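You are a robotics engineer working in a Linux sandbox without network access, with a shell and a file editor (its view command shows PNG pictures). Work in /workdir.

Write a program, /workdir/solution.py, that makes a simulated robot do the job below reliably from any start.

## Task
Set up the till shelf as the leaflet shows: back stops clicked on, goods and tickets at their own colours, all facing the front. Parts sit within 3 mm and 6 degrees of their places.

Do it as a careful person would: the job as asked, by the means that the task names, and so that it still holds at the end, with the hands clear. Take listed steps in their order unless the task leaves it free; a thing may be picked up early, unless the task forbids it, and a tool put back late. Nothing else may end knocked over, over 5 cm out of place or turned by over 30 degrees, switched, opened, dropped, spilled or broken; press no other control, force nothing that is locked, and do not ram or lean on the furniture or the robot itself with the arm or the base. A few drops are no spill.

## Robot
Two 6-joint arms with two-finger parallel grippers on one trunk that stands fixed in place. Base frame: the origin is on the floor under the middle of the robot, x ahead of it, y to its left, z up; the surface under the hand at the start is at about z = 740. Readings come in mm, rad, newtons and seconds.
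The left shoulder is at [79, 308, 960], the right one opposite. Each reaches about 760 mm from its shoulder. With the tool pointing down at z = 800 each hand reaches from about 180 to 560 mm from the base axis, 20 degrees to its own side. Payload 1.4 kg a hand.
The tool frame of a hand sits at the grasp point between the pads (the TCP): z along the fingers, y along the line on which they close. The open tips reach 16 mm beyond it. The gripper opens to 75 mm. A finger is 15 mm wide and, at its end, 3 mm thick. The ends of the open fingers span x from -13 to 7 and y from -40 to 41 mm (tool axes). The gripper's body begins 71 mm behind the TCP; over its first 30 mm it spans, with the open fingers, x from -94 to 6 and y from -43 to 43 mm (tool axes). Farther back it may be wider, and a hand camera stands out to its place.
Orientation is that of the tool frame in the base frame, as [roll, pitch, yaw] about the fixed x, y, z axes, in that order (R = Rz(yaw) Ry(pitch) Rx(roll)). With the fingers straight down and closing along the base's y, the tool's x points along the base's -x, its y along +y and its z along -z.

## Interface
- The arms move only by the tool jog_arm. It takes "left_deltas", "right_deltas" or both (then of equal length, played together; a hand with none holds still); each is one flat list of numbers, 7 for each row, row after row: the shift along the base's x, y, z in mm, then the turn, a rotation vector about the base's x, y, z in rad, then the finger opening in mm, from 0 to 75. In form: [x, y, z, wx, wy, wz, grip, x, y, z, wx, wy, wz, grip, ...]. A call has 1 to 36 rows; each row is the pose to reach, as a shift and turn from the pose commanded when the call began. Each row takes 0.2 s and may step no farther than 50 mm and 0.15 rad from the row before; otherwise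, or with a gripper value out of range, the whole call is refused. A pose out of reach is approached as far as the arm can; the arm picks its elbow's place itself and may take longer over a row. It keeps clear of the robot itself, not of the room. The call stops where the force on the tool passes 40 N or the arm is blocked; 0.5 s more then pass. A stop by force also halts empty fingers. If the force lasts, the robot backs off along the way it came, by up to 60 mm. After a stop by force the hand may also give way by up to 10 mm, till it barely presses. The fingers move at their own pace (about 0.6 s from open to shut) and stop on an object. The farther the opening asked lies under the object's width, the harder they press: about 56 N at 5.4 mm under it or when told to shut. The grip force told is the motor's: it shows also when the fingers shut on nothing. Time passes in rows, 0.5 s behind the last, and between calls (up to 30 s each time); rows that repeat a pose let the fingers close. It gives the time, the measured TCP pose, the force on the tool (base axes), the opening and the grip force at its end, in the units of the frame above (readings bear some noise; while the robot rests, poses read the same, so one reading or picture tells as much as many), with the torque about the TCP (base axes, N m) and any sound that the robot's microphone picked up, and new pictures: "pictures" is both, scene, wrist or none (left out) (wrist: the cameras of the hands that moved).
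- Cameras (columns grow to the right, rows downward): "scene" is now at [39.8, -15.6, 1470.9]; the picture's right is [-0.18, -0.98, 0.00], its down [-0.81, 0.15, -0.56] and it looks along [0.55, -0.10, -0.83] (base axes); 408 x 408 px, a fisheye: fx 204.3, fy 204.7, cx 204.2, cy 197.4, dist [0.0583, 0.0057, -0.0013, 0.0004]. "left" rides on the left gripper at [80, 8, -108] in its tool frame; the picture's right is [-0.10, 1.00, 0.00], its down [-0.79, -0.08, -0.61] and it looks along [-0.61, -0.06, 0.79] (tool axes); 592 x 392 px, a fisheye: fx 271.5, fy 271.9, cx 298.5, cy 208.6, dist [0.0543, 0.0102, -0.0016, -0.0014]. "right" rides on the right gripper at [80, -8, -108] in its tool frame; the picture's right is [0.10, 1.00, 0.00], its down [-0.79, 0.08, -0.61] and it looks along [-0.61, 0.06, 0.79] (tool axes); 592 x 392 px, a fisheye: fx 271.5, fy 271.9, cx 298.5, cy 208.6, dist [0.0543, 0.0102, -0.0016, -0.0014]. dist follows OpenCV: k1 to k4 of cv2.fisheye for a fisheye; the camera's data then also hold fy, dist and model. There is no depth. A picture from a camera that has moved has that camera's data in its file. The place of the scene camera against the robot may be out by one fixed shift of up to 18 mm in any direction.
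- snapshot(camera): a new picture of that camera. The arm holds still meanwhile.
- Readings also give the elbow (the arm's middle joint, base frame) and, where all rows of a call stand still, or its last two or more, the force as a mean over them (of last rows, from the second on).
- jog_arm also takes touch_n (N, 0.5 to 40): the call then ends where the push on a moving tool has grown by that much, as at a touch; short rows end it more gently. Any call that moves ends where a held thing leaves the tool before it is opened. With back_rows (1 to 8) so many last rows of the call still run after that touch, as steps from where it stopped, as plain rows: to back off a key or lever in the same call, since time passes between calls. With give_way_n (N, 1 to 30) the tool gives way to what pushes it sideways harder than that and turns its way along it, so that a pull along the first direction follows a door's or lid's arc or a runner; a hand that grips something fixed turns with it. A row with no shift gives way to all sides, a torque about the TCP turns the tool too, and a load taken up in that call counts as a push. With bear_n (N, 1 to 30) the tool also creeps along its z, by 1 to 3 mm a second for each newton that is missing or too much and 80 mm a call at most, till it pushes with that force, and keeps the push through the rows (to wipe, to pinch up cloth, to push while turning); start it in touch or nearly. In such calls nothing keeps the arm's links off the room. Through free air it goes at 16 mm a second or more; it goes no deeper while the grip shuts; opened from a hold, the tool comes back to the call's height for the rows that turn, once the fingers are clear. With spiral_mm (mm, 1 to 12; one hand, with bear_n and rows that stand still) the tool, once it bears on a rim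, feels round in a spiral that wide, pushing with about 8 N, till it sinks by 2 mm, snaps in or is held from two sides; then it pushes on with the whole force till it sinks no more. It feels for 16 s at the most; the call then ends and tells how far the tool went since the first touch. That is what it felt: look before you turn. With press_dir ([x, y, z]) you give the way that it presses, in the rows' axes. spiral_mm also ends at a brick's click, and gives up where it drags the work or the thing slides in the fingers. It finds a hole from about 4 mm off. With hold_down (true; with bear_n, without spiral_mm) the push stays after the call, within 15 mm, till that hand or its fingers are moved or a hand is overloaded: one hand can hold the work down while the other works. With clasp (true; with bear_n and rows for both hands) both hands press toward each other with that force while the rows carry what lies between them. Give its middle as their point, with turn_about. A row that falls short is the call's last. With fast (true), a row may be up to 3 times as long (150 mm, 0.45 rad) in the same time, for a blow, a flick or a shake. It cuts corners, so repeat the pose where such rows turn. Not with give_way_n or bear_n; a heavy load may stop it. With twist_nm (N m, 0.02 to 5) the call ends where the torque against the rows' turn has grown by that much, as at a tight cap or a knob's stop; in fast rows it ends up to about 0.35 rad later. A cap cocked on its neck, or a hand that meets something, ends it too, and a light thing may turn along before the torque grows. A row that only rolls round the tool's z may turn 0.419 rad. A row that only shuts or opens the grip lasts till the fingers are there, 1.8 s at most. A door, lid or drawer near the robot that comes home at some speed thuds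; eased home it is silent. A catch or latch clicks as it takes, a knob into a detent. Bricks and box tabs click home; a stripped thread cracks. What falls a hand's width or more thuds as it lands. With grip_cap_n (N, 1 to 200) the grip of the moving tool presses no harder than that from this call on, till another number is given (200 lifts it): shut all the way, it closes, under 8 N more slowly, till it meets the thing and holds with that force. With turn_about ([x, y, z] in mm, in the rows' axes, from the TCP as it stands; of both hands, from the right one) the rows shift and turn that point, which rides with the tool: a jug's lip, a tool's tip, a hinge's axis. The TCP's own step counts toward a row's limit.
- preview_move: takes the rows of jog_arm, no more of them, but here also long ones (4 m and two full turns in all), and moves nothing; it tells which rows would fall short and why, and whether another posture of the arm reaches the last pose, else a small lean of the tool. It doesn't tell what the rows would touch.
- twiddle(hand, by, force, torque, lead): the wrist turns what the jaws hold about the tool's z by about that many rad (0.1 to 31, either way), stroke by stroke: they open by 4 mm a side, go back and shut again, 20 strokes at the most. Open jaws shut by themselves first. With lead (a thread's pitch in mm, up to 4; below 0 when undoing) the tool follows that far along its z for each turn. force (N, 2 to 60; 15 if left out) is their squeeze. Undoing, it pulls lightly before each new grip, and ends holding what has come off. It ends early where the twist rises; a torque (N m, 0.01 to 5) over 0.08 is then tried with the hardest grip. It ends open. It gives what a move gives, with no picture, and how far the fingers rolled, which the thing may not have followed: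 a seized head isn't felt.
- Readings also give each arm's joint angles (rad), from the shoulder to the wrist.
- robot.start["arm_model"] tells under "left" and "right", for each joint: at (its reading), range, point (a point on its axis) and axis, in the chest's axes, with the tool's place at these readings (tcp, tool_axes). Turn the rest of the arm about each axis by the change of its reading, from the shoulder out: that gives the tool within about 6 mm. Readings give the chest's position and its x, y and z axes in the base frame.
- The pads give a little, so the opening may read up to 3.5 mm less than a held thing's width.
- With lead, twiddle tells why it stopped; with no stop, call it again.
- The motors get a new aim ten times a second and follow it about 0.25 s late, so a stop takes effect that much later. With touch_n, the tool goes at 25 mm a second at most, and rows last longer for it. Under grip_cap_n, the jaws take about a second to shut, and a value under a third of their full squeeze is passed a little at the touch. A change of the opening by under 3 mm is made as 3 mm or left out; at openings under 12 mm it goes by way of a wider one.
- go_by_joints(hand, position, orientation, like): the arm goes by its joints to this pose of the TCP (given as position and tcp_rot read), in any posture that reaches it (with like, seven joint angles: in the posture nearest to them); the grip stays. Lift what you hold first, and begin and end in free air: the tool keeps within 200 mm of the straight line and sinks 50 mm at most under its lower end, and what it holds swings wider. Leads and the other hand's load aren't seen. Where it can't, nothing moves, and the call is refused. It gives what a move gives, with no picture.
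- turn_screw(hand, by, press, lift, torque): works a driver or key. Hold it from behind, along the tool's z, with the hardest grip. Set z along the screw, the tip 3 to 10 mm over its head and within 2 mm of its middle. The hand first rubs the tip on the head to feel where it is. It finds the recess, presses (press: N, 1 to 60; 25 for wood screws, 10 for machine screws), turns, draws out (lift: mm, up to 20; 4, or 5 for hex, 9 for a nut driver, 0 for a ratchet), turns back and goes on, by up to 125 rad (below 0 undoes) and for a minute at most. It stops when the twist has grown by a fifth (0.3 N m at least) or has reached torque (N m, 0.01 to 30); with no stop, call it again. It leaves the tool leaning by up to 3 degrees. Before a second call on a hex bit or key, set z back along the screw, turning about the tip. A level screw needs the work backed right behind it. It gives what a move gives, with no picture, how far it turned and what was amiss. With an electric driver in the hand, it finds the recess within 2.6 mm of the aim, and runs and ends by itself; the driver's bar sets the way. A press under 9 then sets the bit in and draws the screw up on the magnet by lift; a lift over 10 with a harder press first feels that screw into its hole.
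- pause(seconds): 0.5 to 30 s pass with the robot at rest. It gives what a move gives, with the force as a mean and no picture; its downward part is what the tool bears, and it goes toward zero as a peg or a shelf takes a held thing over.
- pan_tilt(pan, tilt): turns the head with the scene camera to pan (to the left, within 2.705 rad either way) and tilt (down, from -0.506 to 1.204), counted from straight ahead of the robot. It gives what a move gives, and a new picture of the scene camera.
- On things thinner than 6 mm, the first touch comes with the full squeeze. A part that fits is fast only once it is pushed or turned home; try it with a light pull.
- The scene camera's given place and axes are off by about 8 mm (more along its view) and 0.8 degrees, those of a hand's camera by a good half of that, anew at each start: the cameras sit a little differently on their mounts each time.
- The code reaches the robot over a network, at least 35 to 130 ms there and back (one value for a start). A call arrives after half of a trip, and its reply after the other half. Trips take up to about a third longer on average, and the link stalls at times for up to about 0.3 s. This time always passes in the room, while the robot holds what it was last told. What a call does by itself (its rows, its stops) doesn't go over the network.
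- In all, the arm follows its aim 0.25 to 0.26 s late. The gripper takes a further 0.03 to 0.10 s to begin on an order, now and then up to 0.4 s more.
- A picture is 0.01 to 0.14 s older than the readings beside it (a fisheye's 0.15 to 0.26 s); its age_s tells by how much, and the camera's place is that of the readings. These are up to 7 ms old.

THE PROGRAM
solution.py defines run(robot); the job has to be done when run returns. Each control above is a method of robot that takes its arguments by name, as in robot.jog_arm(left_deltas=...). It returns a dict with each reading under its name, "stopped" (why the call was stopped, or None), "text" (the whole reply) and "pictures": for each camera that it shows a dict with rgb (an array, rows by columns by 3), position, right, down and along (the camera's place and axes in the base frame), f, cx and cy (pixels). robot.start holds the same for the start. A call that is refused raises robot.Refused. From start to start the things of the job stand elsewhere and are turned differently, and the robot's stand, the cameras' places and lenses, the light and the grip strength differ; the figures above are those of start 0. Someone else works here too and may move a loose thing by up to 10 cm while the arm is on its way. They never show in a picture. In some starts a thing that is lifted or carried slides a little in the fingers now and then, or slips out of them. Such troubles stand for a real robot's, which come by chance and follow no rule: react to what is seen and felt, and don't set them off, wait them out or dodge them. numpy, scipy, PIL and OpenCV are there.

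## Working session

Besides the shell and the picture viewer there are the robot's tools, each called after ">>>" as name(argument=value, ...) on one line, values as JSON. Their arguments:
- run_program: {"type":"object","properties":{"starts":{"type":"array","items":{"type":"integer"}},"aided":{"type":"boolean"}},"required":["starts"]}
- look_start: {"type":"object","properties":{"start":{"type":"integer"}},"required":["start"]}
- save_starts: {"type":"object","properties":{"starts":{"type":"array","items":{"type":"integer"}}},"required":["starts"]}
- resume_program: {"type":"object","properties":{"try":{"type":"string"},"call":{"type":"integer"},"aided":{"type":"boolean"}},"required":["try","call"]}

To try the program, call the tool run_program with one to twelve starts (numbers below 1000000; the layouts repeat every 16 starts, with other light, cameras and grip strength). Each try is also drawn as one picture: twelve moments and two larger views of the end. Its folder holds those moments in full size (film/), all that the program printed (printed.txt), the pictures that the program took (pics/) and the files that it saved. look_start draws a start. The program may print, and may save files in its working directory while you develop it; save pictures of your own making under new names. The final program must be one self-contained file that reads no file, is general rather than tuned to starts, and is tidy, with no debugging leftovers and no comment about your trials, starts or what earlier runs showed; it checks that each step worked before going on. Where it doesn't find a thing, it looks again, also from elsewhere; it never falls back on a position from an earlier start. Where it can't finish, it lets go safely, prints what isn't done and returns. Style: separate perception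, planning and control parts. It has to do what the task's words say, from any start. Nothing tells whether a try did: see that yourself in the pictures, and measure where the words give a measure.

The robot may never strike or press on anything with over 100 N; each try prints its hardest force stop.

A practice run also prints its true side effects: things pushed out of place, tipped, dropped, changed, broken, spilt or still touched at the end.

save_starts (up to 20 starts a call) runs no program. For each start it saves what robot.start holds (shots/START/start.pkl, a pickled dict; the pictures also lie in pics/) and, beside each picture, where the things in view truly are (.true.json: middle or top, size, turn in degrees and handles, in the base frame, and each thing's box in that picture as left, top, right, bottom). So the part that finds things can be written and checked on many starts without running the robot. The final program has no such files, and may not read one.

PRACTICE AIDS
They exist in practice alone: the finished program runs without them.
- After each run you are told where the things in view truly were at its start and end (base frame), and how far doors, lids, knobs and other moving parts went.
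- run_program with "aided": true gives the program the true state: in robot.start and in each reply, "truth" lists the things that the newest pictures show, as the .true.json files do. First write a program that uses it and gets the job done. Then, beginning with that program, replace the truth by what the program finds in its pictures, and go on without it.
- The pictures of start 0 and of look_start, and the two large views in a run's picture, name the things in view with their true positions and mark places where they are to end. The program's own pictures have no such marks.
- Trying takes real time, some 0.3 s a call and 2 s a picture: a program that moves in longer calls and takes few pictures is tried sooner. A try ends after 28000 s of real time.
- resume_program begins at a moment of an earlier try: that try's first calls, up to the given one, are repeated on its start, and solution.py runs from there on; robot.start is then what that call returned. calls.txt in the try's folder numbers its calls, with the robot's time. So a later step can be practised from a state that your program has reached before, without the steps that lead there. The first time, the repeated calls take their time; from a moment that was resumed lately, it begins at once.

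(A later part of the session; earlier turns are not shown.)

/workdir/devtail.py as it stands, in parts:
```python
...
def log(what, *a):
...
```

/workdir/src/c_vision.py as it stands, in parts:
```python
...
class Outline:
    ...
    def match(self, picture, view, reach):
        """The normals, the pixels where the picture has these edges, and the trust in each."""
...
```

```bash
cd /workdir && cat src/b_models.py src/b_models2.py; cat devtail.py; cat lg.py
```

```text
# ======================================================================================
# Models of the things. Each has its origin under its middle and its front toward -x.
# ======================================================================================

WHITE, DARK, PINK, BLUE, GREEN, ORANGE, WOOD, SLATE, PALE = range(9)
UNKNOWN, MASKED = -1, -2
COLOUR_NAMES = {PINK: 'pink', BLUE: 'blue', GREEN: 'green'}

DESK_Z, DESK_HALF_WIDTH = 740.0, 630.0
FLOOR_Z = 23.8
COMB_X, COMB_TOP_Z = 74.8, 37.7
LIP_X, LIP_TOP_Z = 84.4, 41.9
WALL_Y, WALL_TOP_Z = 103.3, 68.8
POCKET_X, POCKET_FLOOR_Z, POCKET_TOP_Z = -92.3, 8.0, 19.9
PEG_HEIGHT = 10.0
LANE_Y = {PINK: 76.9, BLUE: 7.0, GREEN: -69.9}
PEG_X = {PINK: 41.8, BLUE: 13.8, GREEN: 17.7}
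DIVIDER_Y, DIVIDER_HEIGHT = (49.0, -35.0), 55.0
RACK_Z = 8.0
DIVIDER_RACK_Y = (157.0, 203.0)
TICKET_RACK_X, TICKET_RACK_Y = (-75.0, -15.0, 45.0), 275.0
STOP_FRONT_X, STOP_SOCKET_X = -11.4, 1.3


def shelf_model():
    solids = [Solid(block((-86.7, 86.7), (-106.6, 106.6), (2.3, FLOOR_Z)), WHITE),
              Solid(block((-97.9, -86.7), (-106.6, 106.6), (2.3, POCKET_FLOOR_Z)), ORANGE)]
    for side in (-1, 1):
        comb = (side * COMB_X, side * LIP_X)
        solids += [Solid(block((-86.7, 86.7), (side * WALL_Y, side * 106.6), (FLOOR_Z, WALL_TOP_Z)), WHITE),
                   Solid(block((side * LIP_X, side * 86.7), (-WALL_Y, WALL_Y), (FLOOR_Z, LIP_TOP_Z)), WHITE)]
        solids += [Solid(block(comb, (y - 5.15, y + 5.15), (FLOOR_Z, 33.5))
                         + block(comb, (y - 3.4, y + 3.4), (COMB_TOP_Z,)), WHITE) for y in 14.0 * np.arange(-7, 8)]
    for colour, stripe in ((PINK, (49.5, 102.3)), (BLUE, (-33.2, 46.9)), (GREEN, (-102.3, -35.8))):
        x, y = PEG_X[colour], LANE_Y[colour]
        solids += [Solid(block((-COMB_X, COMB_X), stripe, (FLOOR_Z - 1, FLOOR_Z + 0.1)), colour),
                   Solid(block((x - 6, x + 6), (y - 6, y + 6), (FLOOR_Z, FLOOR_Z + PEG_HEIGHT)), SLATE)]
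        for side in (-1, 1):
            outer, length = POCKET_X + side * 5.6, (y - 28, y + 28)
            solids += [Solid(block((outer, POCKET_X + side * 2.0), length, (POCKET_FLOOR_Z, 17.5))
                             + block((outer, POCKET_X + side * 4.4), length, (POCKET_TOP_Z,)), ORANGE),
                       Solid(block((POCKET_X - 4.4, POCKET_X + 4.4), (y + side * 24.5, y + side * 28),
                                   (POCKET_FLOOR_Z, 17.5))
                             + block((POCKET_X - 4.4, POCKET_X + 4.4), (y + side * 26.9, y + side * 28),
                                     (POCKET_TOP_Z - 0.05,)), ORANGE)]
    return Model(solids)


def racks_model():
    """The two wooden racks beside the shelf, in the shelf's frame."""
    shapes = [block((-95, 95), (141, 219), (0, RACK_Z)), block((-95, 58), (242, 308), (0, RACK_Z))]
    shapes += [block((-89.5, 89.5), (y - 7, y + 7), (RACK_Z, 28)) for y in DIVIDER_RACK_Y]
    shapes += [block((x - 7, x + 7), (244, 306), (RACK_Z, 19)) for x in TICKET_RACK_X]
    return Model([Solid(shape, WOOD, traced=False) for shape in shapes])


def ticket_model(colour):
    return Model([Solid(block((-1.5, 1.5), (-23.9, 23.9), (0.4, 41.7)), colour),
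                  Solid(block((-1.6, -1.4), (-21.1, 21.1), (14.1, 28.4)), PALE)])


def bottle_model(colour, body, neck, cap, label):
    """Body and neck are (half depth, half width, top), the cap (radius, top), the label its two heights."""
    return Model([Solid(ring(*body[:2], 0) + ring(*body) + ring(*neck), colour),
                  Solid(ring(cap[0], cap[0], neck[2]) + ring(cap[0], *cap), PALE),
                  Solid(front_arc(body[0] + 0.3, body[1] + 0.3, 54.5 * DEG, label), PALE)])


def finger_shapes(opening, padding=0.0):
    """The two fingers in the tool's frame, each as a tip and a root."""
    shapes = []
    for side in (-1, 1):
        tip, kink, root = (block((x0 - padding, x1 + padding),
                                 (side * (opening / 2 - padding), side * (opening / 2 + thick + padding)), (z,))
                           for x0, x1, thick, z in ((-5.4, 6.8, 2.74, 16 + padding), (-25.5, 6.8, 7.43, -10.8),
                                                    (-56.7, 7.3, 26.6, -58)))
        root[1] = (root[1][0], side * (opening / 2 + 12 + padding), -58)
        shapes += [tip + kink, kink + root]
    return shapes


SHELF, RACKS = shelf_model(), racks_model()
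DIVIDER = Model([Solid(block((-83, 83), (-1.5, 1.5), (0, 29.1))
                       + block((-65.3, 65.3), (-1.5, 1.5), (DIVIDER_HEIGHT,)), SLATE)], mark=(-83, 0, 29.1))
BACK_STOP = Model([Solid(block((STOP_FRONT_X, -8.6), (-19.95, 19.95), (0, 67.7)), ORANGE),
                   Solid(block((-8.6, 11.2), (-10, 10), (0, 29.7)), ORANGE),
                   Solid(block((-8.6, 10.6), (-1.3, 1.3), (29.7,)) + block((-8.6,), (-1.3, 1.3), (51.4,)), ORANGE)])
GOODS = {
    PINK: bottle_model(PINK, (25.05, 25.05, 81.2), (13.9, 13.9, 97.6), (14.0, 121.6), (17.2, 67.6)),
    BLUE: Model([Solid(block((-17.95, 17.95), (-37.7, 37.7), (0, 91.3)), BLUE),
                 Solid(block((16.35, 17.95), (-24.7, 24.7), (91.3, 117.5)), BLUE),
                 Solid(block((-18.05, -17), (-30.5, 30.5), (17.4, 64.2)), PALE)]),
    GREEN: bottle_model(GREEN, (19.0, 31.4, 84.4), (11.9, 15.25, 102.0), (12.1, 124.6), (15.3, 72.0)),
}
TICKETS = {colour: ticket_model(colour) for colour in LANE_Y}
# ======================================================================================
# The leaflet: what goes where, in which order, and how each part is handled
# ======================================================================================

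SHIFT_ALLOWED, TURN_ALLOWED = 2.6, 4.5 * DEG
# How far the place of a thing may be off: x, y, z, roll, pitch, yaw.
SPREAD_GUESSED = np.array([8, 8, 0.05, 0.01 * DEG, 0.01 * DEG, 20 * DEG])
SPREAD_STANDING = np.array([2.5, 2.5, 0.05, 0.01 * DEG, 0.01 * DEG, 4 * DEG])
SPREAD_RACKED = np.array([1.0, 1.0, 0.2, 1.0 * DEG, 0.8 * DEG, 0.7 * DEG])
SPREAD_SHELVED = np.array([1.3, 1.3, 0.1, 0.1 * DEG, 0.1 * DEG, 2 * DEG])
SPREAD_SLOTTED = np.array([0.8, 0.4, 0.1, 4 * DEG, 0.1 * DEG, 0.3 * DEG])
SPREAD_POCKETED = np.array([0.25, 0.5, 0.1, 0.3 * DEG, 6 * DEG, 0.7 * DEG])
SPREAD_ADRIFT = np.array([1.5, 1.5, 1.5, 1.5 * DEG, 2 * DEG, 2.5 * DEG])
SPREAD_FALLEN = np.array([4, 4, 8, 7 * DEG, 7 * DEG, 7 * DEG])
SPREAD_HELD = np.array([0.9, 0.4, 0.8, 0.6 * DEG, 2.0 * DEG, 0.8 * DEG])
SPREAD_SLIPPED = np.array([3.0, 0.4, 3.0, 0.6 * DEG, 5 * DEG, 1.0 * DEG])


def standing(spot, yaws):
    return [upright(*spot, DESK_Z, yaw) for yaw in yaws]


def lying(model, rotation, spot=(0, 0)):
    """The pose of a model that is turned so, with its middle over a spot and its lowest point on the desk."""
    return pose(np.r_[spot - (rotation @ model.centre)[:2], DESK_Z - (model.points @ rotation[2]).min()], rotation)


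class Kind:
    """A kind of part. The fingers close along its y, with a point of their pads at the point where it is held.
    The openings are those for taking it and for letting it go. In its place it has some play, and may lean.
    Fallen over, it lies on one of so many sides."""

    def __init__(self, name, model, hold, width, openings, squeeze, weight, yaws=(0,), tilts=(10, 86),
                 pad=(0.7, 0, 8), play=SPREAD_SHELVED, lean=3.0, sides=2):
        self.name, self.model, self.skin = name, model, skin(model)
        self.hold, self.pad = np.array(hold, float), np.array(pad, float)
        self.width, (self.opening, self.release), self.squeeze = width, openings, squeeze
        self.weight, self.yaws, self.tilts = weight, np.array(yaws) * DEG, np.arange(*tilts, 5) * DEG
        self.play, self.lean, self.stands, self.capped = play, lean * DEG, play is SPREAD_SHELVED, len(yaws) > 1
        self.fallen = [lying(model, turn(heading * UP) @ turn((0, -np.pi / 2, 0)) @ turn(side * UP))
                       for heading in ALL_YAWS for side in np.arange(sides) * 2 * np.pi / sides]


ALL_YAWS = np.arange(-180, 180, 20) * DEG
CAP_YAWS = (0, -12, 12, -24, 24, -36, 36)
DIVIDER_KIND = Kind('divider', DIVIDER, (-22, 0, 41), 3.0, (26, 18), 200, 0.25, play=SPREAD_SLOTTED, lean=8)
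STOP_KIND = Kind('back stop', BACK_STOP, (-10, 0, 62), 39.8, (62, 44), 200, 0.15, sides=4)
GOODS_KINDS = {
    BLUE: Kind('blue box', GOODS[BLUE], (17.1, 0, 108), 49.8, (72, 62), 22, 0.3, sides=4),
    GREEN: Kind('green bottle', GOODS[GREEN], (0, 0, 115), 23.9, (54, 40), 45, 1.0, CAP_YAWS),
    PINK: Kind('pink bottle', GOODS[PINK], (0, 0, 111), 28.1, (58, 44), 45, 1.0, CAP_YAWS, sides=6),
}
TICKET_KINDS = {colour: Kind(COLOUR_NAMES[colour] + ' ticket', TICKETS[colour], (2.3, 0, 28), 48.0, (57, 66), 35, 0.0,
                             tilts=(38, 54), pad=(-5.4, 0, 16), play=SPREAD_POCKETED, lean=2.4)
                for colour in (BLUE, GREEN, PINK)}


class Gate:
    """A narrow spot on a part's way down: its offset from the place, the leeway in x, y, roll, pitch and yaw,
    and how far the part has to sink to be through. With no depth, the gate is the floor. With slack, its height
    is known only that well."""

    def __init__(self, offset, leeway, depth=None, slack=0.0):
        self.offset, self.depth, self.slack = np.array(offset, float), depth, slack
        self.leeway = np.array(leeway) * [1, 1, DEG, DEG, DEG]

    def left(self, kind, offset):
        """How far a part with this offset has yet to sink till all of its foot is through, or touches the floor."""
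        slant = np.abs(offset[[4, 3]] * kind.model.high[0, :2]).max()
        if self.depth is None:
            return offset[2] - min(slant, 1.0) - 1.0
        return offset[2] + slant - self.offset[2] + self.depth


class Goal:
    """A place for a part, with the offset from which it is lowered through its gates, and the push and the roll
    with which it is seated."""

    def __init__(self, name, kind, place, hover, gates, push=3.0, roll=0.0, clicks=False):
        self.name, self.kind, self.model, self.place = name, kind, kind.model, place
        self.hover, self.gates, self.push, self.clicks = np.array(hover, float), gates, push, clicks
        self.seat = place @ pose((0, 0, -0.5 if push else 0), turn((roll, 0, 0)))
        self.part, self.done, self.viewpoint = None, False, None

    def at(self, offset):
        return shifted(self.place, turn(yaw_of(self.place) * UP) @ offset)

    def offset_of(self, part):
        """The twist by which a part's foot is off, in the goal's axes."""
        return difference(inverse(self.place) @ part.place, pose())

    def met_by(self, part):
        offset = self.offset_of(part)
        return norm(offset[:3]) < SHIFT_ALLOWED and norm(offset[3:5]) < part.kind.lean and abs(offset[5]) < TURN_ALLOWED

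    def settled(self, part):
        """Where a part that is let go here comes to rest."""
        offset = self.offset_of(part) * part.kind.stands
        return self.place @ upright(offset[0], offset[1], 0, offset[5])


def goods_goal(shelf, colour, row):
    """Two goods share the room between the back stop and the comb evenly."""
    kind, depth = GOODS_KINDS[colour], 2 * GOODS[colour].high[0, 0]
    back = PEG_X[colour] - STOP_SOCKET_X + STOP_FRONT_X
    gap = (back + COMB_X - 2 * depth) / 3
    x = back - gap - depth / 2 - (row == 'front') * (gap + depth)
    outward = {PINK: 1, BLUE: 0, GREEN: -1}[colour]
    leeway = (2.5, 1.5, 1.2, 2, 2.5) if outward else (2.5, 0.9, 1.2, 2, 1.5)
    gates = [Gate((-5, 5 * outward, DIVIDER_HEIGHT), leeway, 2)]
    if outward:
        gates.append(Gate((-4, -0.7 * outward, WALL_TOP_Z - FLOOR_Z), (2.5, 0.8, 1.2, 2, 2.5), 2))
    if row == 'front':
        gates.append(Gate((1.1, 0, COMB_TOP_Z - FLOOR_Z), (0.9, 2, 1.5, 1, 1.5), 2.5))
    gates.append(Gate((0, 0, 0), (3.0 if row == 'front' else 0.9, 1.1, 1.5, 1.6, 2.5)))
    return Goal(f'{row} {kind.name}', kind, shelf @ pose((x, LANE_Y[colour], FLOOR_Z)), (-16, 7 * outward, 76), gates)


def leaflet(shelf):
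    """The leaflet's steps, each as a list of goals. The dividers have play in their slots, and are let go
    leaning outward so that they leave the middle lane open."""
    dividers = [Goal(f'{side} divider', DIVIDER_KIND, shelf @ pose((0, y, FLOOR_Z)), (0, 0, 34),
                     [Gate((0, 0, LIP_TOP_Z - FLOOR_Z), (0.7, 0.8, 1.8, 1.6, 0.5), 1.5)], 4.0, roll * DEG)
                for side, y, roll in (('right', DIVIDER_Y[1], 2.5), ('left', DIVIDER_Y[0], -2.5))]
    stops = [Goal(f'back stop of the {COLOUR_NAMES[colour]} lane', STOP_KIND,
                  shelf @ pose((PEG_X[colour] - STOP_SOCKET_X, LANE_Y[colour], FLOOR_Z)), (0, 0, 68),
                  [Gate((0, 0, PEG_HEIGHT), (0.6, 0.6, 1.2, 1.2, 1.5), 1.3)], clicks=True)
             for colour in (GREEN, BLUE, PINK)]
    rear, front = ([goods_goal(shelf, colour, row) for colour in GOODS_KINDS] for row in ('rear', 'front'))
    tickets = [Goal(kind.name, kind, shelf @ pose((POCKET_X, LANE_Y[colour], POCKET_FLOOR_Z)), (-8, 0, 28),
                    [Gate((-0.5, 0, POCKET_TOP_Z - POCKET_FLOOR_Z), (0.9, 0.8, 1.4, 2, 1.4), 3.5)], 0.0)
               for colour, kind in TICKET_KINDS.items()]
    return [dividers, stops, rear, front, tickets]


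def mouth(goal, dividers):
    """How far to the side of a goal the middle between the dividers' upper edges is."""
    return np.mean([apply(inverse(goal.place) @ divider.place, DIVIDER_HEIGHT * UP)[1] for divider in dividers])


def resting_goal(kind, place):
    """A place on the desk where a part is set down to be taken anew."""
    return Goal('desk', kind, place, (0, 0, 22), [Gate((0, 0, 0), (6, 6, 2, 2, 6), slack=5)], 2.0)


def rack_goal(kind, slot):
    """A slot of a rack, where a part is put back."""
    gate = (Gate((0, 0, 20), (1, 0.8, 1.8, 1.6, 0.7), 4) if kind is DIVIDER_KIND
            else Gate((0, 0, 11), (0.9, 0.8, 1.4, 2, 1.4), 3.5))
    return Goal('rack', kind, slot, (0, 0, 34), [gate], 0.0)
import os, pickle, time, traceback
ONLY = None; LIMIT = 1400
_T0 = time.time(); _LOG = []; _NOW = [0.0]; _N = [0]
np.set_printoptions(precision=1, suppress=True, linewidth=200, floatmode='fixed')
def skipped(goal):
    return ONLY is not None and not any(w in goal.name for w in ONLY)
def _w(*a):
    with open('log.txt', 'a') as f: print('%4d %6.1f' % (_N[0], _NOW[0]), *a, file=f)
def _tw(t): return '%s %s' % (np.array(t[:3]), np.array(t[3:]) / DEG)
def _overlay(view, name):
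    sc = 2; pic = view.picture; im = cv2.resize(pic.rgb, None, fx=sc, fy=sc, interpolation=cv2.INTER_CUBIC)
    for t in view.traced():
        o = view.outline(t, 4); px, _ = o.seen(pic, inverse(view.camera) @ t.place)
        for q, cr in zip(px, o.before == o.behind):
            cv2.circle(im, tuple(np.rint(((q + .5) * sc - .5) * 16).astype(int)), 10, (0, 255, 255) if cr else (255, 0, 0) if view.lacks(t) else (255, 255, 0), -1, cv2.LINE_AA, 4)
    cv2.imwrite(name, im[::-1, ::-1, ::-1])
_TRUE = {}; _JOB = []
_NAMES = {'green bottle': 'hand gel bottle', 'pink bottle': 'bubble mix bottle', 'blue box': 'cotton bud box', 'back stop': 'back stop', 'divider': 'shelf divider', **{c + ' ticket': c + ' price ticket' for c in ('pink', 'blue', 'green')}}
def _truth(part):
    if 'shelf' not in _TRUE or not _JOB: return ''
    s = _TRUE['shelf']; S = upright(s['centre'][0], s['centre'][1], 740, (s['yaw'] + 90) * DEG) @ pose((6.0, 0, 0))
    mine = inverse(_JOB[0].bench.shelf.place) @ part.place; c = apply(mine, part.model.centre)
    same = [(apply(inverse(S), t['centre']), t) for t in _TRUE['all'] if t['name'] == _NAMES[part.name]]
    if not same: return 'T none'
    p, t = min(same, key=lambda e: norm(e[0] - c))
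    if lies(mine) or t['tilt'] > 15: return 'T err %s tilt %.0f/%.0f' % (c - p, lean_of(mine) / DEG, t['tilt'])
    return 'T err %s yaw %.0f/%.0f tilt %.0f/%.0f' % (c - p, yaw_of(mine) / DEG, t['yaw'] - s['yaw'], lean_of(mine) / DEG, t['tilt'])
def log(what, *a):
    if what == 'send':
        arm, aims, r = a; _LOG.append(('send', _N[0], arm.side, np.array(aims), arm.joints, r['stopped'], r[arm.side + '_contact_force'], arm.weight))
    elif what == 'follow':
        arm, joints, heading = a; _LOG.append(('follow', _N[0], arm.side, joints, heading, arm.joints, arm.weight, arm.sliding_trim.copy()))
        _w('follow', arm.side[0], len(joints) - 1, 'rows, short', np.rint((joints[-1] - arm.joints) * 1000).astype(int), heading, 'mm', arm.model.tool(joints[-1])[:3, 3] - arm.tool()[:3, 3], 'open %.1f' % arm.opening)
    elif what == 'pulse':
        arm, want, got, lead = a; _LOG.append(('pulse', _N[0], arm.side, want, got, lead, arm.joints, arm.weight))
        _w('   pulse', np.rint(want * 1000).astype(int), '->', np.rint(got * 1000).astype(int))
    elif what == 'settle': _w('  miss', a[1])
    elif what == 'grip': _w('grip', a[0].asked_opening, '->', a[0].opening, 'N', a[1][a[0].side + '_gripper_force'], a[1]['stopped'])
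    elif what == 'look':
        arm, view, cam, focus = a; tool0 = cam @ inverse(arm.model.mount); tool1 = view.camera @ inverse(arm.model.mount)
        s = ' '.join('%s:%.2f/%d' % (''.join(w[0] for w in t.name.split()) + ('*' if t is focus or t is arm.load else ''), view.support[t], view.count[t]) for t in view.count if view.count[t] > 10)
        _w('LOOK', arm.side[0], 'tool', _tw(difference(tool1, tool0)), ('grip ' + _tw(difference(arm.load.place, tool1 @ arm.grip))) if arm.load else '', s, 'col %.2f ' % view.colour_fit(arm.load or focus) + _truth(arm.load or focus) if (arm.load or focus) in view.things else '')
        _LOG.append(('truth', _N[0], _TRUE.get('all')))
        _LOG.append(('look', _N[0], arm.side, arm.joints, arm.opening, arm.model.mount, cam, view.doubt, view.camera, view.doubt_left, arm.grip if arm.load else None, [(t.name, t.place, t.spread, t in view.riders) for t in view.things], arm.weight))
    elif what == 'route': _w('route', a[0].side, None if a[1] is None else [np.rint(a[0].model.tool(v)[:3, 3]).astype(int).tolist() for v in a[1]])
    elif what == 'plan':
        t = a[0]; z = t.grasp[:3, 2]; _st = lambda p: 'top %s' % p[:3, 2].round(1).tolist() if lies(p) else 'yaw %.0f' % (yaw_of(p) / DEG); _w('PLAN', t.part.name, np.rint(t.part.place[:3, 3]), _st(t.part.place), '->', t.goal.name, np.rint(t.goal.place[:2, 3]), _st(t.goal.place), t.arm.side, 'tilt %.0f yaw %.0f cost %.1f' % (np.arccos(-z[2]) / DEG, np.arctan2(z[1], z[0]) / DEG, t.cost))
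    elif what == 'survey':
        _JOB[:] = a[:1]
        if a[0].bench: _w('survey', a[0].bench.shelf.place[:2, 3], '%.1f' % (yaw_of(a[0].bench.shelf.place) / DEG), [(p.name, *np.rint(p.place[:2, 3]).astype(int).tolist()) for p in a[0].bench.parts])
    elif what == 'offset': _w('OFF', a[0], a[1].name, _tw(a[1].offset_of(a[2])), _truth(a[2]) if a[0] not in ('plunged',) else '')
    elif what == 'located':
        p, spot, v = a
        if v.shows(p): _w('  locate', p.name, np.rint(spot), '->', p.middle(), 'top', p.place[:3, 2].round(2).tolist(), 'back', p.place[:3, 0].round(2).tolist(), 'support %.2f/%d col %.2f' % (v.support.get(p, -1), v.count.get(p, 0), v.colour_fit(p)))
    elif what == 'sought':
        if a[4]: _w('SOUGHT', a[0].name, _tw(difference(a[0].place, a[1])), 'support %.2f -> %.2f' % (a[2].support.get(a[0], -1), a[3].support[a[0]]))
    else: _w(what, *a)
class _Counted:
    def __init__(self, robot): self._r = robot; self.start = robot.start; self.Refused = robot.Refused
    def __getattr__(self, name):
        f = getattr(self._r, name)
        def call(**kw):
            if _NOW[0] > LIMIT or time.time() - _T0 > 7000: raise RuntimeError('dev limit')
            _N[0] += 1; r = f(**kw)
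            if 'time_s' in r: _NOW[0] = r['time_s']
            if r.get('truth'):
                _TRUE['all'] = r['truth']
                for t in r['truth']:
                    if t['name'] == 'till shelf': _TRUE['shelf'] = t
            odd = [l for l in r.get('text', '').split('\n') if l and not l.startswith(('left_', 'right_', 'time', 'chest', 'head', 'left joints allow', 'right joints allow', 'stops so far', 'mean force'))]
            odd = [l[:300] for l in odd if 'truth' not in l]
            if odd and name != 'snapshot' and name != 'pan_tilt': _w('!!', odd)
            return r
        return call
_run = run
def run(robot):
    try: _run(_Counted(robot))
    except Exception: _w(traceback.format_exc()); print(traceback.format_exc()[-200:])
    pickle.dump(_LOG, open('log.pkl', 'wb')); print('wall %.0f s, sim %.0f s, calls %d' % (time.time() - _T0, _NOW[0], _N[0]))
"""lg.py run lo hi [full]: compact log"""
import sys,re
run,lo,hi=sys.argv[1],int(sys.argv[2]),int(sys.argv[3]); mode=sys.argv[4] if len(sys.argv)>4 else ''
import glob
run=glob.glob('/workdir/runs/'+run.replace('/','_start')) [0]
for l in open(run+'/log.txt'):
    m=re.match(r'\s*(\d+)\s+([\d.]+) (.*)',l.rstrip())
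    if not m or not lo<=int(m[1])<=hi: continue
    t=re.sub(r' +',' ',m[3]).replace('[ ','[').replace('-0.0','0').replace('0.0 ','0 ').replace('0.0]','0]') if 0 else re.sub(r'(?<![\d.])-?0\.0\b','0',re.sub(r' +',' ',m[3]).replace('[ ','['))
    if 'b' in mode and t.startswith((' miss',' pulse','route','follow','OFF plunged')): continue
    if 'b' in mode and t.startswith('LOOK') and 'l' not in mode: continue
    if t.startswith('LOOK') and 'a' not in mode: t=' '.join(w for w in t.split(' ') if ':' not in w or '*' in w or w.startswith('s:') or float(w.split(':')[1].split('/')[0])<.4 and int(w.split('/')[1])>21)
    print(m[1],t[:260])
```

```bash
cd /workdir && ls runs | tail -40 | tr '\n' ' '; echo; grep -n "ticket" runs/033_start107/log.txt | grep -E "PLAN|OFF (seated|left|again)|SETBACK" | cut -c1-200 | sed 's/  */ /g' | head -80
```

```text
027_start17 027_start35 027_start38 028_start52 028_start54 028_start58 028_start67 029_start66 029_start71 029_start72 029_start75 029_start76 029_start77 029_start79 030_start0 030_start1 030_start3 030_start5 031_start10 031_start15 031_start2 031_start4 031_start6 031_start7 032_start82 032_start83 032_start84 032_start86 032_start88 032_start90 032_start95 033_start101 033_start103 033_start105 033_start106 033_start107 033_start108 033_start109 033_start110 033_start97 
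1079: 546 730.8 PLAN blue ticket [468.0 227.0 748.0] yaw -1 -> blue ticket [448.0 -41.0] yaw -1 left tilt 38 yaw 0 cost 27.6
1086: 549 740.2 PLAN blue ticket [470.0 228.0 746.0] yaw -1 -> blue ticket [448.0 -41.0] yaw -1 left tilt 38 yaw 0 cost 21.6
1114: 564 760.7 OFF seated blue ticket [-0.1 0.4 5.3] [ 0.6 -0.4 0.2] 
1118: 567 764.6 OFF left blue ticket [0.0 0.2 0.0] [-0.0 -0.1 -0.0] 
1119: 567 764.6 PLAN green ticket [528.0 226.0 748.0] yaw -1 -> green ticket [ 447.0 -118.0] yaw -1 left tilt 38 yaw 0 cost 21.6
1123: 569 769.4 PLAN green ticket [528.0 226.0 748.0] yaw -1 -> green ticket [ 447.0 -118.0] yaw -1 left tilt 38 yaw 0 cost 21.6
1156: 587 793.4 OFF seated green ticket [-0.5 0.1 0.0] [-0.0 0.1 -0.1] 
1160: 590 797.2 OFF left green ticket [-0.1 0.2 0.0] [-0.0 0.1 -0.1] 
1161: 590 797.2 PLAN pink ticket [588.0 226.0 748.0] yaw -1 -> pink ticket [449.0 29.0] yaw -1 left tilt 38 yaw 0 cost 21.6
1165: 592 802.7 PLAN pink ticket [588.0 226.0 748.0] yaw -1 -> pink ticket [449.0 29.0] yaw -1 left tilt 38 yaw 0 cost 21.6
1194: 608 823.7 OFF seated pink ticket [-0.5 -0.2 1.7] [ 0.3 0.2 -0.1] 
1198: 611 827.5 OFF left pink ticket [ 0.0 -0.3 -0.0] [ 0.1 -1.0 -0.1] 
1200: 613 858.7 OFF left pink ticket [ 0.2 -0.1 0.0] [ 0.1 -3.2 -0.3] 
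1201: 613 858.7 SETBACK the pink ticket has not stayed in its place
1202: 613 858.7 PLAN pink ticket [449.0 29.0 748.0] yaw -1 -> pink ticket [449.0 29.0] yaw -1 left tilt 38 yaw 0 cost 21.9
1206: 615 861.1 PLAN pink ticket [449.0 29.0 748.0] yaw -1 -> pink ticket [449.0 29.0] yaw -1 left tilt 38 yaw 0 cost 24.0
1240: 633 883.1 OFF seated pink ticket [-0.5 0.1 0.2] [ 0.1 -0.2 -0.2] 
1244: 636 886.9 OFF left pink ticket [0.6 0.0 0.0] [ 0.1 -6.9 -0.2] 
1245: 636 886.9 SETBACK the pink ticket has not stayed in its place
1246: 636 886.9 PLAN pink ticket [449.0 29.0 748.0] yaw -1 -> pink ticket [449.0 29.0] yaw -1 left tilt 38 yaw 0 cost 21.6
1250: 638 889.2 PLAN pink ticket [449.0 29.0 748.0] yaw -1 -> pink ticket [449.0 29.0] yaw -1 left tilt 38 yaw 0 cost 21.6
1277: 653 907.3 OFF seated pink ticket [-0.6 0.6 0.9] [0.4 0.2 0.0] 
1281: 656 911.1 OFF left pink ticket [0.1 0.3 0.0] [ 0.0 -1.9 -0.2] 
1283: 658 942.3 OFF left pink ticket [0.3 0.5 0.0] [ 0.1 -3.9 -0.3] 
1284: 658 942.3 SETBACK the pink ticket has not stayed in its place
1285: 658 942.3 PLAN pink ticket [449.0 30.0 748.0] yaw -1 -> pink ticket [449.0 29.0] yaw -1 left tilt 38 yaw 0 cost 21.6
1289: 660 944.4 PLAN pink ticket [449.0 29.0 748.0] yaw -1 -> pink ticket [449.0 29.0] yaw -1 left tilt 38 yaw 0 cost 22.4
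1315: 675 961.8 OFF seated pink ticket [-0.8 0.5 0.3] [ 0.2 -0.1 -0.1] 
1319: 678 965.5 OFF left pink ticket [ 0.1 0.3 -0.0] [ 0.1 -2.4 -0.3] 
1320: 678 965.5 SETBACK the pink ticket has not stayed in its place
1321: 678 965.5 PLAN pink ticket [449.0 30.0 748.0] yaw -1 -> pink ticket [449.0 29.0] yaw -1 left tilt 38 yaw 0 cost 22.8
1325: 680 967.6 PLAN pink ticket [449.0 30.0 748.0] yaw -1 -> pink ticket [449.0 29.0] yaw -1 left tilt 38 yaw 0 cost 23.1
1354: 696 986.6 OFF seated pink ticket [ 0.2 -0.2 0.2] [ 0.2 -0.0 -0.2] 
1358: 699 990.4 OFF left pink ticket [ 0.1 -0.2 -0.0] [ 0.1 -1.2 -0.4] 
1360: 701 1021.5 OFF left pink ticket [ 0.2 -0.1 -0.0] [ 0.1 -2.7 -0.3] 
1361: 701 1021.5 SETBACK the pink ticket has not stayed in its place
1362: 701 1021.5 PLAN pink ticket [449.0 29.0 748.0] yaw -1 -> pink ticket [449.0 29.0] yaw -1 left tilt 38 yaw 0 cost 22.6
1366: 703 1023.4 PLAN pink ticket [449.0 29.0 748.0] yaw -1 -> pink ticket [449.0 29.0] yaw -1 left tilt 38 yaw 0 cost 23.7
1397: 720 1043.7 OFF seated pink ticket [-0.0 0.4 1.2] [ 0.0 0.4 -0.0] 
1401: 723 1047.6 OFF left pink ticket [0.4 0.3 0.0] [ 0.1 -5.2 -0.1] 
1402: 723 1047.6 SETBACK the pink ticket has not stayed in its place
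1403: 723 1047.6 PLAN pink ticket [449.0 29.0 748.0] yaw -1 -> pink ticket [449.0 29.0] yaw -1 left tilt 38 yaw 0 cost 21.6
1407: 725 1049.7 PLAN pink ticket [449.0 30.0 748.0] yaw -1 -> pink ticket [449.0 29.0] yaw -1 left tilt 38 yaw 0 cost 21.6
1432: 739 1066.6 OFF seated pink ticket [-0.1 0.4 0.1] [ 0.1 0.1 -0.1] 
1436: 742 1070.3 OFF left pink ticket [0.6 0.3 0.0] [ 0.1 -7.1 -0.2] 
1437: 742 1070.3 SETBACK the pink ticket has not stayed in its place
1438: 742 1070.3 PLAN pink ticket [449.0 30.0 748.0] yaw -1 -> pink ticket [449.0 29.0] yaw -1 left tilt 38 yaw 0 cost 21.6
1442: 744 1072.7 PLAN pink ticket [449.0 29.0 748.0] yaw -1 -> pink ticket [449.0 29.0] yaw -1 left tilt 38 yaw 0 cost 21.6
1478: 764 1096.7 OFF seated pink ticket [-0.0 0.2 0.0] [ 0.1 0.2 -0.1] 
1482: 767 1100.4 OFF left pink ticket [0.6 0.1 0.0] [ 0.1 -6.8 -0.1] 
1483: 767 1100.4 SETBACK the pink ticket has not stayed in its place
1484: 767 1100.4 PLAN pink ticket [449.0 29.0 748.0] yaw -1 -> pink ticket [449.0 29.0] yaw -1 left tilt 38 yaw 0 cost 21.6
1488: 769 1102.7 PLAN pink ticket [449.0 29.0 748.0] yaw -1 -> pink ticket [449.0 29.0] yaw -1 left tilt 38 yaw 0 cost 21.6
1526: 790 1127.9 OFF seated pink ticket [-0.5 0.5 0.6] [ 0.0 -0.0 -0.0] 
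1530: 793 1131.7 OFF left pink ticket [0.1 0.3 0.0] [ 0.1 -1.3 -0.2] 
1532: 795 1162.9 OFF left pink ticket [0.2 0.4 0.0] [ 0.1 -2.9 -0.2] 
1533: 795 1162.9 SETBACK the pink ticket has not stayed in its place
1534: 795 1162.9 PLAN pink ticket [449.0 30.0 748.0] yaw -1 -> pink ticket [449.0 29.0] yaw -1 left tilt 38 yaw 0 cost 22.2
1538: 797 1164.8 PLAN pink ticket [449.0 30.0 748.0] yaw -1 -> pink ticket [449.0 29.0] yaw -1 left tilt 38 yaw 0 cost 23.4
1565: 812 1182.3 OFF seated pink ticket [0.0 0.4 0.3] [-0.1 -0.2 0.1] 
1569: 815 1186.2 OFF left pink ticket [0.1 0.3 0.0] [ 0.0 -1.0 -0.1] 
1571: 817 1217.4 OFF left pink ticket [0.2 0.5 0.0] [ 0.0 -3.0 -0.1] 
1572: 817 1217.4 SETBACK the pink ticket has not stayed in its place
1573: 817 1217.4 PLAN pink ticket [449.0 30.0 748.0] yaw -1 -> pink ticket [449.0 29.0] yaw -1 left tilt 38 yaw 0 cost 22.1
1577: 819 1219.5 PLAN pink ticket [449.0 30.0 748.0] yaw -1 -> pink ticket [449.0 29.0] yaw -1 left tilt 38 yaw 0 cost 23.5
1615: 840 1243.5 OFF seated pink ticket [-0.6 0.0 1.1] [ 0.0 0.4 -0.1] 
1619: 843 1247.3 OFF left pink ticket [ 0.4 -0.1 0.0] [ 0.1 -5.2 -0.2] 
1620: 843 1247.3 SETBACK the pink ticket has not stayed in its place
1621: 843 1247.3 PLAN pink ticket [449.0 29.0 748.0] yaw -1 -> pink ticket [449.0 29.0] yaw -1 left tilt 38 yaw 0 cost 21.6
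1625: 845 1249.5 PLAN pink ticket [449.0 29.0 748.0] yaw -1 -> pink ticket [449.0 29.0] yaw -1 left tilt 38 yaw 0 cost 21.6
1656: 862 1269.2 OFF seated pink ticket [0.0 0.5 1.1] [0.2 0.2 0.0] 
1660: 865 1272.9 OFF left pink ticket [0.5 0.2 0.0] [ 0.0 -6.0 -0.1] 
1661: 865 1272.9 SETBACK the pink ticket has not stayed in its place
1662: 865 1272.9 PLAN pink ticket [449.0 29.0 748.0] yaw -1 -> pink ticket [449.0 29.0] yaw -1 left tilt 38 yaw 0 cost 21.6
1666: 867 1275.0 PLAN pink ticket [449.0 30.0 748.0] yaw -1 -> pink ticket [449.0 29.0] yaw -1 left tilt 38 yaw 0 cost 21.6
1695: 883 1293.9 OFF seated pink ticket [-0.4 0.5 1.7] [0.1 0.3 0.0] 
1699: 886 1297.8 OFF left pink ticket [ 0.1 0.4 -0.0] [ 0.1 -1.7 -0.3] 
1701: 888 1328.9 OFF left pink ticket [ 0.2 0.5 -0.0] [ 0.1 -2.9 -0.3] 
1702: 888 1328.9 SETBACK the pink ticket has not stayed in its place
1703: 888 1328.9 PLAN pink ticket [449.0 30.0 748.0] yaw -1 -> pink ticket [449.0 29.0] yaw -1 left tilt 38 yaw 0 cost 22.4
```

```bash
cd /workdir && cat > tmp/t28.py <<'EOF'
"""statistics of ticket tipping over all logs"""
import glob,re,numpy as np,sys
rows=[]
for f in sorted(glob.glob('/workdir/runs/0[23]*_start*/log.txt')):
    run=f.split('/')[-2]
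    if int(run[:3])<26: continue
    cur={};arm={}
    for l in open(f):
        m=re.match(r'\s*(\d+)\s+([\d.]+) (.*)',l.rstrip())
        if not m: continue
        t=m[3]
        p=re.match(r'PLAN (\w+) ticket .*-> (\w+) .* (left|right) tilt (\d+)',t)
        if p: arm[p[1]]=(p[3],int(p[4]),p[2])
        o=re.match(r'OFF (seated|left) (\w+) ticket \[(.*?)\] \[(.*?)\]',t)
        if o:
            v=np.array((o[3]+' '+o[4]).split(),float)
            if o[1]=='seated':
                cur[o[2]]=dict(run=run,call=int(m[1]),col=o[2],arm=arm.get(o[2]),seat=v,left=[]); rows.append(cur[o[2]])
            elif o[2] in cur: cur[o[2]]['left'].append(v[4])
for r in rows:
    if r['left'] and (len(sys.argv)>1 or max(np.abs(r['left']))>1.5): print(r['run'],r['call'],r['col'],r['arm'][0][0],r['arm'][1],r['seat'],np.array(r['left']))
print(len(rows))
for side in ('left','right'):
  for col in ('blue','green','pink'):
    rs=[r for r in rows if r['arm'][0]==side and r['col']==col and r['left'] and '107' not in r['run']]
    if rs:
        last=np.array([r['left'][-1] for r in rs]); print(side,col,len(rs),'neg',(last<-2.4).sum(),'pos',(last>2.4).sum(),'median',np.median(last))
EOF
python tmp/t28.py
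```

```text
026_start1 24 blue l 38 [ 0.2  0.3 -0.   0.1  0.1  0.1] [-2.5]
026_start1 48 blue l 38 [-0.5 -0.2  2.4 -0.   0.5  0. ] [-2.4]
026_start1 150 blue l 38 [-0.1 -0.3  0.1  0.2 -0.2  0.1] [-2.7]
026_start32 97 blue l 38 [ 0.1 -0.1 -0.  -0.  -0.1  0.1] [-4.3]
026_start32 124 blue l 38 [-0.5  0.4 -0.4  0.1  0.3 -0.1] [-2.7]
026_start32 148 blue l 38 [ 0.  -0.3  1.  -0.2  0.3  0.1] [-3.7]
026_start32 173 blue l 38 [-0.4  0.2  1.6 -0.3  0.3  0.1] [-3.]
026_start32 235 blue l 38 [-0.1 -0.3  0.   0.  -0.2 -0.1] [-2.5]
026_start32 257 blue l 38 [-0.2 -0.4 -0.  -0.  -0.1 -0.1] [-3.7]
026_start32 303 blue l 38 [-0.2 -0.3  0.6  0.  -0.1 -0.2] [-3.5]
026_start32 328 blue l 38 [-0.2 -0.3  0.5 -0.   0.   0.1] [-2.9]
026_start32 350 blue l 38 [-0.6 -0.2  0.1  0.2 -0.1 -0. ] [-1.6]
026_start37 54 blue l 38 [-0.6 -0.   0.8  0.1 -0.1  0. ] [-1.7]
026_start37 75 blue l 38 [-0.7  0.3  0.5  0.1 -0.3  0. ] [-2.1]
026_start37 118 blue l 38 [-0.   0.   0.8  0.2 -0.   0. ] [-3.4]
026_start37 141 blue l 38 [-0.1  0.1  0.8  0.1  0.2 -0.1] [-4.]
026_start37 193 blue l 38 [-0.3 -0.   0.3  0.2 -0.2  0.1] [-3.]
026_start37 243 blue l 38 [-0.4 -0.1  0.4 -0.1  0.2 -0.1] [-3.3]
026_start37 266 blue l 38 [-0.2  0.4  0.   0.2  0.1 -0.1] [-4.4]
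026_start37 300 blue l 38 [-0.1 -0.2 -0.1 -0.4  0.  -0.2] [-2.6]
027_start17 397 pink l 38 [ 0.2  0.2  6.8  0.8 -0.7 -0. ] [-4.6]
027_start38 984 pink l 38 [-1.5  0.5  0.3 -0.1  0.2  0.2] [-1.5 -3.4]
028_start52 442 blue l 38 [-0.5  0.4  0.5  0.3 -0.  -0. ] [-2.9]
028_start52 471 blue l 38 [-0.1  0.   1.9 -0.   0.3  0. ] [-3.5]
028_start52 548 pink l 38 [-1.  -0.2 -0.2  0.3 -0.3 -0.1] [-3.6]
028_start52 571 pink l 38 [0.3 0.4 1.  0.  0.2 0.2] [-0.7 -2.5]
028_start52 594 pink l 38 [-0.7 -0.2 -0.1  0.1 -0.2 -0.1] [-1.7 -5. ]
028_start52 614 pink l 38 [-0.7  0.5  1.9  0.7  0.2  0.5] [3.4]
028_start52 639 pink l 43 [ 0.  -0.3  0.8  0.  -0.   0. ] [2.1 0.3]
028_start54 434 green l 38 [-0.2 -0.1  0.1  0.  -0.   0. ] [4.4]
028_start54 456 green l 43 [ 0.7 -0.4  0.   0.1 -0.6 -0.2] [2.7]
028_start54 480 green l 43 [ 0.2 -0.2  0.3  0.2 -0.4 -0. ] [-3.8]
028_start54 505 pink l 38 [-0.4  0.4  0.  -0.1 -0.1  0.2] [4.8]
028_start54 529 pink l 43 [ 0.3  0.2  0.3 -0.2 -0.2 -0.1] [2.4 3.9]
028_start54 579 pink l 38 [ 0.4  0.5  0.2 -0.  -0.4  0.3] [1.7 2.5]
028_start58 580 blue l 38 [-0.5  0.2  0.4 -0.2 -0.2  0.3] [-0.9 -1.6]
028_start58 620 pink l 38 [-0.3  0.3  0.9 -0.2 -0.1 -0.1] [-1.4 -3.5]
028_start67 420 pink l 38 [ 0.1  0.5  0.7 -0.1  0.2 -0.1] [-0.2 -2. ]
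029_start71 351 blue l 38 [-0.6  0.2  1.4  0.1 -0.1 -0.1] [-0.6 -1.7]
029_start71 394 pink l 38 [-0.4  0.1  0.2  0.3 -0.2 -0.1] [ 0.1 -2.2]
029_start72 388 green l 38 [ 0.2  0.1  0.8 -0.1  0.3 -0. ] [3.6]
029_start72 405 green l 43 [ 0.8  0.2 -0.1  0.2 -0.6  0.2] [1.6 5.2]
029_start72 429 pink l 38 [-0.6  0.4  0.2  0.2 -0.2 -0.1] [-0.9 -4.1]
029_start72 450 pink l 38 [-0.4 -0.3  1.1 -0.  -0.3  0.1] [3.4]
029_start72 475 pink l 43 [-0.2  0.3  0.3  0.1  0.   0.1] [3.5]
029_start72 499 pink l 43 [-0.1  0.1  1.  -0.  -0.1  0.1] [-0.6 -2.3 -2.6]
029_start72 548 pink l 38 [ 0.   0.4  0.5 -0.1 -0.   0.2] [ 0.7 -2.1]
029_start75 387 blue l 38 [-1.1  0.3  1.   0.1  1.9  0. ] [5.9]
029_start75 407 blue l 43 [-0.4 -0.4  0.9 -0.1 -0.1  0.1] [3.1]
029_start75 449 green l 38 [-0.1 -0.1 -0.3  0.1 -0.3  0.1] [-2.1 -0.4]
029_start75 470 pink l 38 [-0.5  0.5  0.7 -0.   0.1  0. ] [-6.3]
029_start75 488 pink l 38 [-0.3  0.3  0.9  0.2 -0.1 -0. ] [-4.5]
029_start75 509 pink l 38 [ 0.   0.2  0.  -0.3  0.1  0.1] [-6.2]
029_start76 398 blue l 38 [-0.3  0.5  1.   0.7 -0.3  0. ] [-0.7 -1.8]
029_start76 417 green l 38 [0.1 0.5 0.3 0.9 0.3 0.2] [5.]
029_start76 463 pink l 38 [ 0.6  0.2  1.  -0.2  0.2  0.1] [-0.6 -2.4]
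029_start76 483 pink l 38 [-0.3  0.4  1.6  1.1 -0.3  0.4] [-2.9]
029_start76 504 pink l 38 [ 0.1 -0.3  3.3  0.4 -0.  -0.1] [4.1]
029_start76 522 pink l 43 [0.3 0.1 0.2 0.  0.1 0.1] [ 1.6 -0.4]
029_start77 370 blue l 38 [ 0.2 -0.1  1.  -0.  -0.4  0.1] [-5.]
032_start82 381 blue l 38 [ 0.2 -0.1  1.   0.1 -0.2  0.4] [-3.]
032_start82 407 blue l 38 [ 0.8 -0.3 -0.2  0.1 -0.3  0.2] [2.9]
032_start82 434 blue l 38 [ 1.2  0.   2.3  0.1 -0.1  0.2] [-4.9]
032_start82 476 green l 38 [-0.3  0.5  1.3  0.2  0.5 -0. ] [5.6]
032_start82 501 green l 43 [ 0.4  0.1  0.1 -0.  -0.6  0. ] [2.9]
032_start82 535 pink l 38 [-0.2 -0.4  1.3  0.2 -0.3  0.1] [4.]
032_start82 559 pink l 43 [-0.  -0.3  1.1 -0.2 -0.2  0.1] [2.8]
032_start82 578 pink l 43 [ 0.2 -0.3  1.4  0.3 -0.4  0.3] [2.9]
032_start84 582 blue l 38 [-1.   0.2  1.2 -0.9  2.7 -0.4] [6.5]
032_start84 601 blue l 43 [-0.8  0.3  2.3  0.  -0.  -0. ] [-0.4 -1.8]
032_start84 618 green l 43 [-0.1  0.3  0.1 -0.4 -0.6 -0.1] [3.2]
032_start84 660 pink l 38 [-0.3  0.4  1.1 -0.   0.2 -0.1] [-4.5]
032_start86 441 blue l 38 [-0.2 -0.2 -0.   0.1 -0.1 -0. ] [-5.2]
032_start86 461 blue l 38 [-0.5  0.1  0.3  0.2 -0.  -0.1] [1.6 0.6]
032_start88 398 blue l 38 [-0.6 -0.   0.8  0.2 -0.2 -0.1] [-0.7 -1.6]
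032_start88 423 green l 38 [-0.1  0.4 -0.  -0.3 -0.2 -0.1] [-2.4  0.1]
032_start88 441 pink l 38 [-0.8  0.5  1.3 -0.5  0.4  0. ] [-1.4 -3.7]
032_start88 464 pink l 38 [ 0.2  0.5  0.2  0.  -0.1  0. ] [2.4 1.5]
032_start95 402 blue l 38 [-0.1  0.3  0.9 -0.  -0.  -0. ] [2.6]
032_start95 441 green l 38 [ 0.4  0.1  0.1 -0.3  0.1  0. ] [-5.4]
032_start95 459 green l 38 [-0.5 -0.3  1.3  0.2  0.1 -0.1] [5.6]
033_start103 409 blue l 38 [ 0.3 -0.5  0.   0.  -0.1 -0.2] [-5.7]
033_start103 456 green l 38 [-0.1  0.5  0.7 -0.4  1.1 -0.5] [3.]
033_start105 378 blue l 38 [ 0.   0.2  0.9 -0.3 -0.   0.1] [1.8 0.8]
033_start105 418 pink l 38 [-0.9  0.5  1.9  0.5  0.1  0.1] [-1.7 -4.3]
033_start105 440 pink l 38 [ 0.6 -0.   0.1  0.1 -0.2  0.2] [ 2.  -0.6]
033_start107 608 pink l 38 [-0.5 -0.2  1.7  0.3  0.2 -0.1] [-1.  -3.2]
033_start107 633 pink l 38 [-0.5  0.1  0.2  0.1 -0.2 -0.2] [-6.9]
033_start107 653 pink l 38 [-0.6  0.6  0.9  0.4  0.2  0. ] [-1.9 -3.9]
033_start107 675 pink l 38 [-0.8  0.5  0.3  0.2 -0.1 -0.1] [-2.4]
033_start107 696 pink l 38 [ 0.2 -0.2  0.2  0.2 -0.  -0.2] [-1.2 -2.7]
033_start107 720 pink l 38 [-0.   0.4  1.2  0.   0.4 -0. ] [-5.2]
033_start107 739 pink l 38 [-0.1  0.4  0.1  0.1  0.1 -0.1] [-7.1]
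033_start107 764 pink l 38 [-0.   0.2  0.   0.1  0.2 -0.1] [-6.8]
033_start107 790 pink l 38 [-0.5  0.5  0.6  0.  -0.  -0. ] [-1.3 -2.9]
033_start107 812 pink l 38 [ 0.   0.4  0.3 -0.1 -0.2  0.1] [-1. -3.]
033_start107 840 pink l 38 [-0.6  0.   1.1  0.   0.4 -0.1] [-5.2]
033_start107 862 pink l 38 [0.  0.5 1.1 0.2 0.2 0. ] [-6.]
033_start107 883 pink l 38 [-0.4  0.5  1.7  0.1  0.3  0. ] [-1.7 -2.9]
033_start107 904 pink l 38 [-0.9 -0.4  0.7  0.2  0.1 -0. ] [-1.8 -3.1]
033_start108 448 pink l 38 [ 0.2  0.2 -0.1 -0.1  0.2  0. ] [-0.5 -2.6]
033_start108 471 pink l 38 [ 0.3 -0.4  1.1  0.2 -0.2 -0. ] [-0.5 -2.3]
033_start109 377 green l 38 [ 0.1 -0.3  1.3  0.2 -0.3 -0.1] [5.1]
033_start109 418 pink l 38 [-0.4  0.   1.1  0.1 -0.1 -0.1] [-1.1 -2.3]
033_start110 378 green l 43 [ 0.2 -0.4 -0.1  0.  -0.3  0.1] [3.1]
033_start110 400 green r 43 [ 0.1  0.4  0.7 -0.2 -0.1 -0.1] [5.8]
033_start110 417 green r 43 [-0.4 -0.   0.2 -0.3 -0.   0. ] [5.2]
033_start110 436 green r 43 [-0.6  0.4  0.2 -0.1 -0.3  0. ] [7.9]
033_start97 395 blue l 38 [ 0.4  0.4 -0.1 -0.1  0.1  0.1] [-5.3]
033_start97 418 blue l 38 [ 0.   0.2  0.1 -0.4  0.5  0.1] [-2.2 -3.7]
033_start97 494 blue l 38 [-0.3  0.4  1.2  0.6  0.1  0.4] [3.7]
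189
left blue 82 neg 25 pos 6 median -1.15
left green 36 neg 2 pos 12 median 0.4
left pink 50 neg 16 pos 10 median -1.35
right green 5 neg 0 pos 3 median 5.2
```

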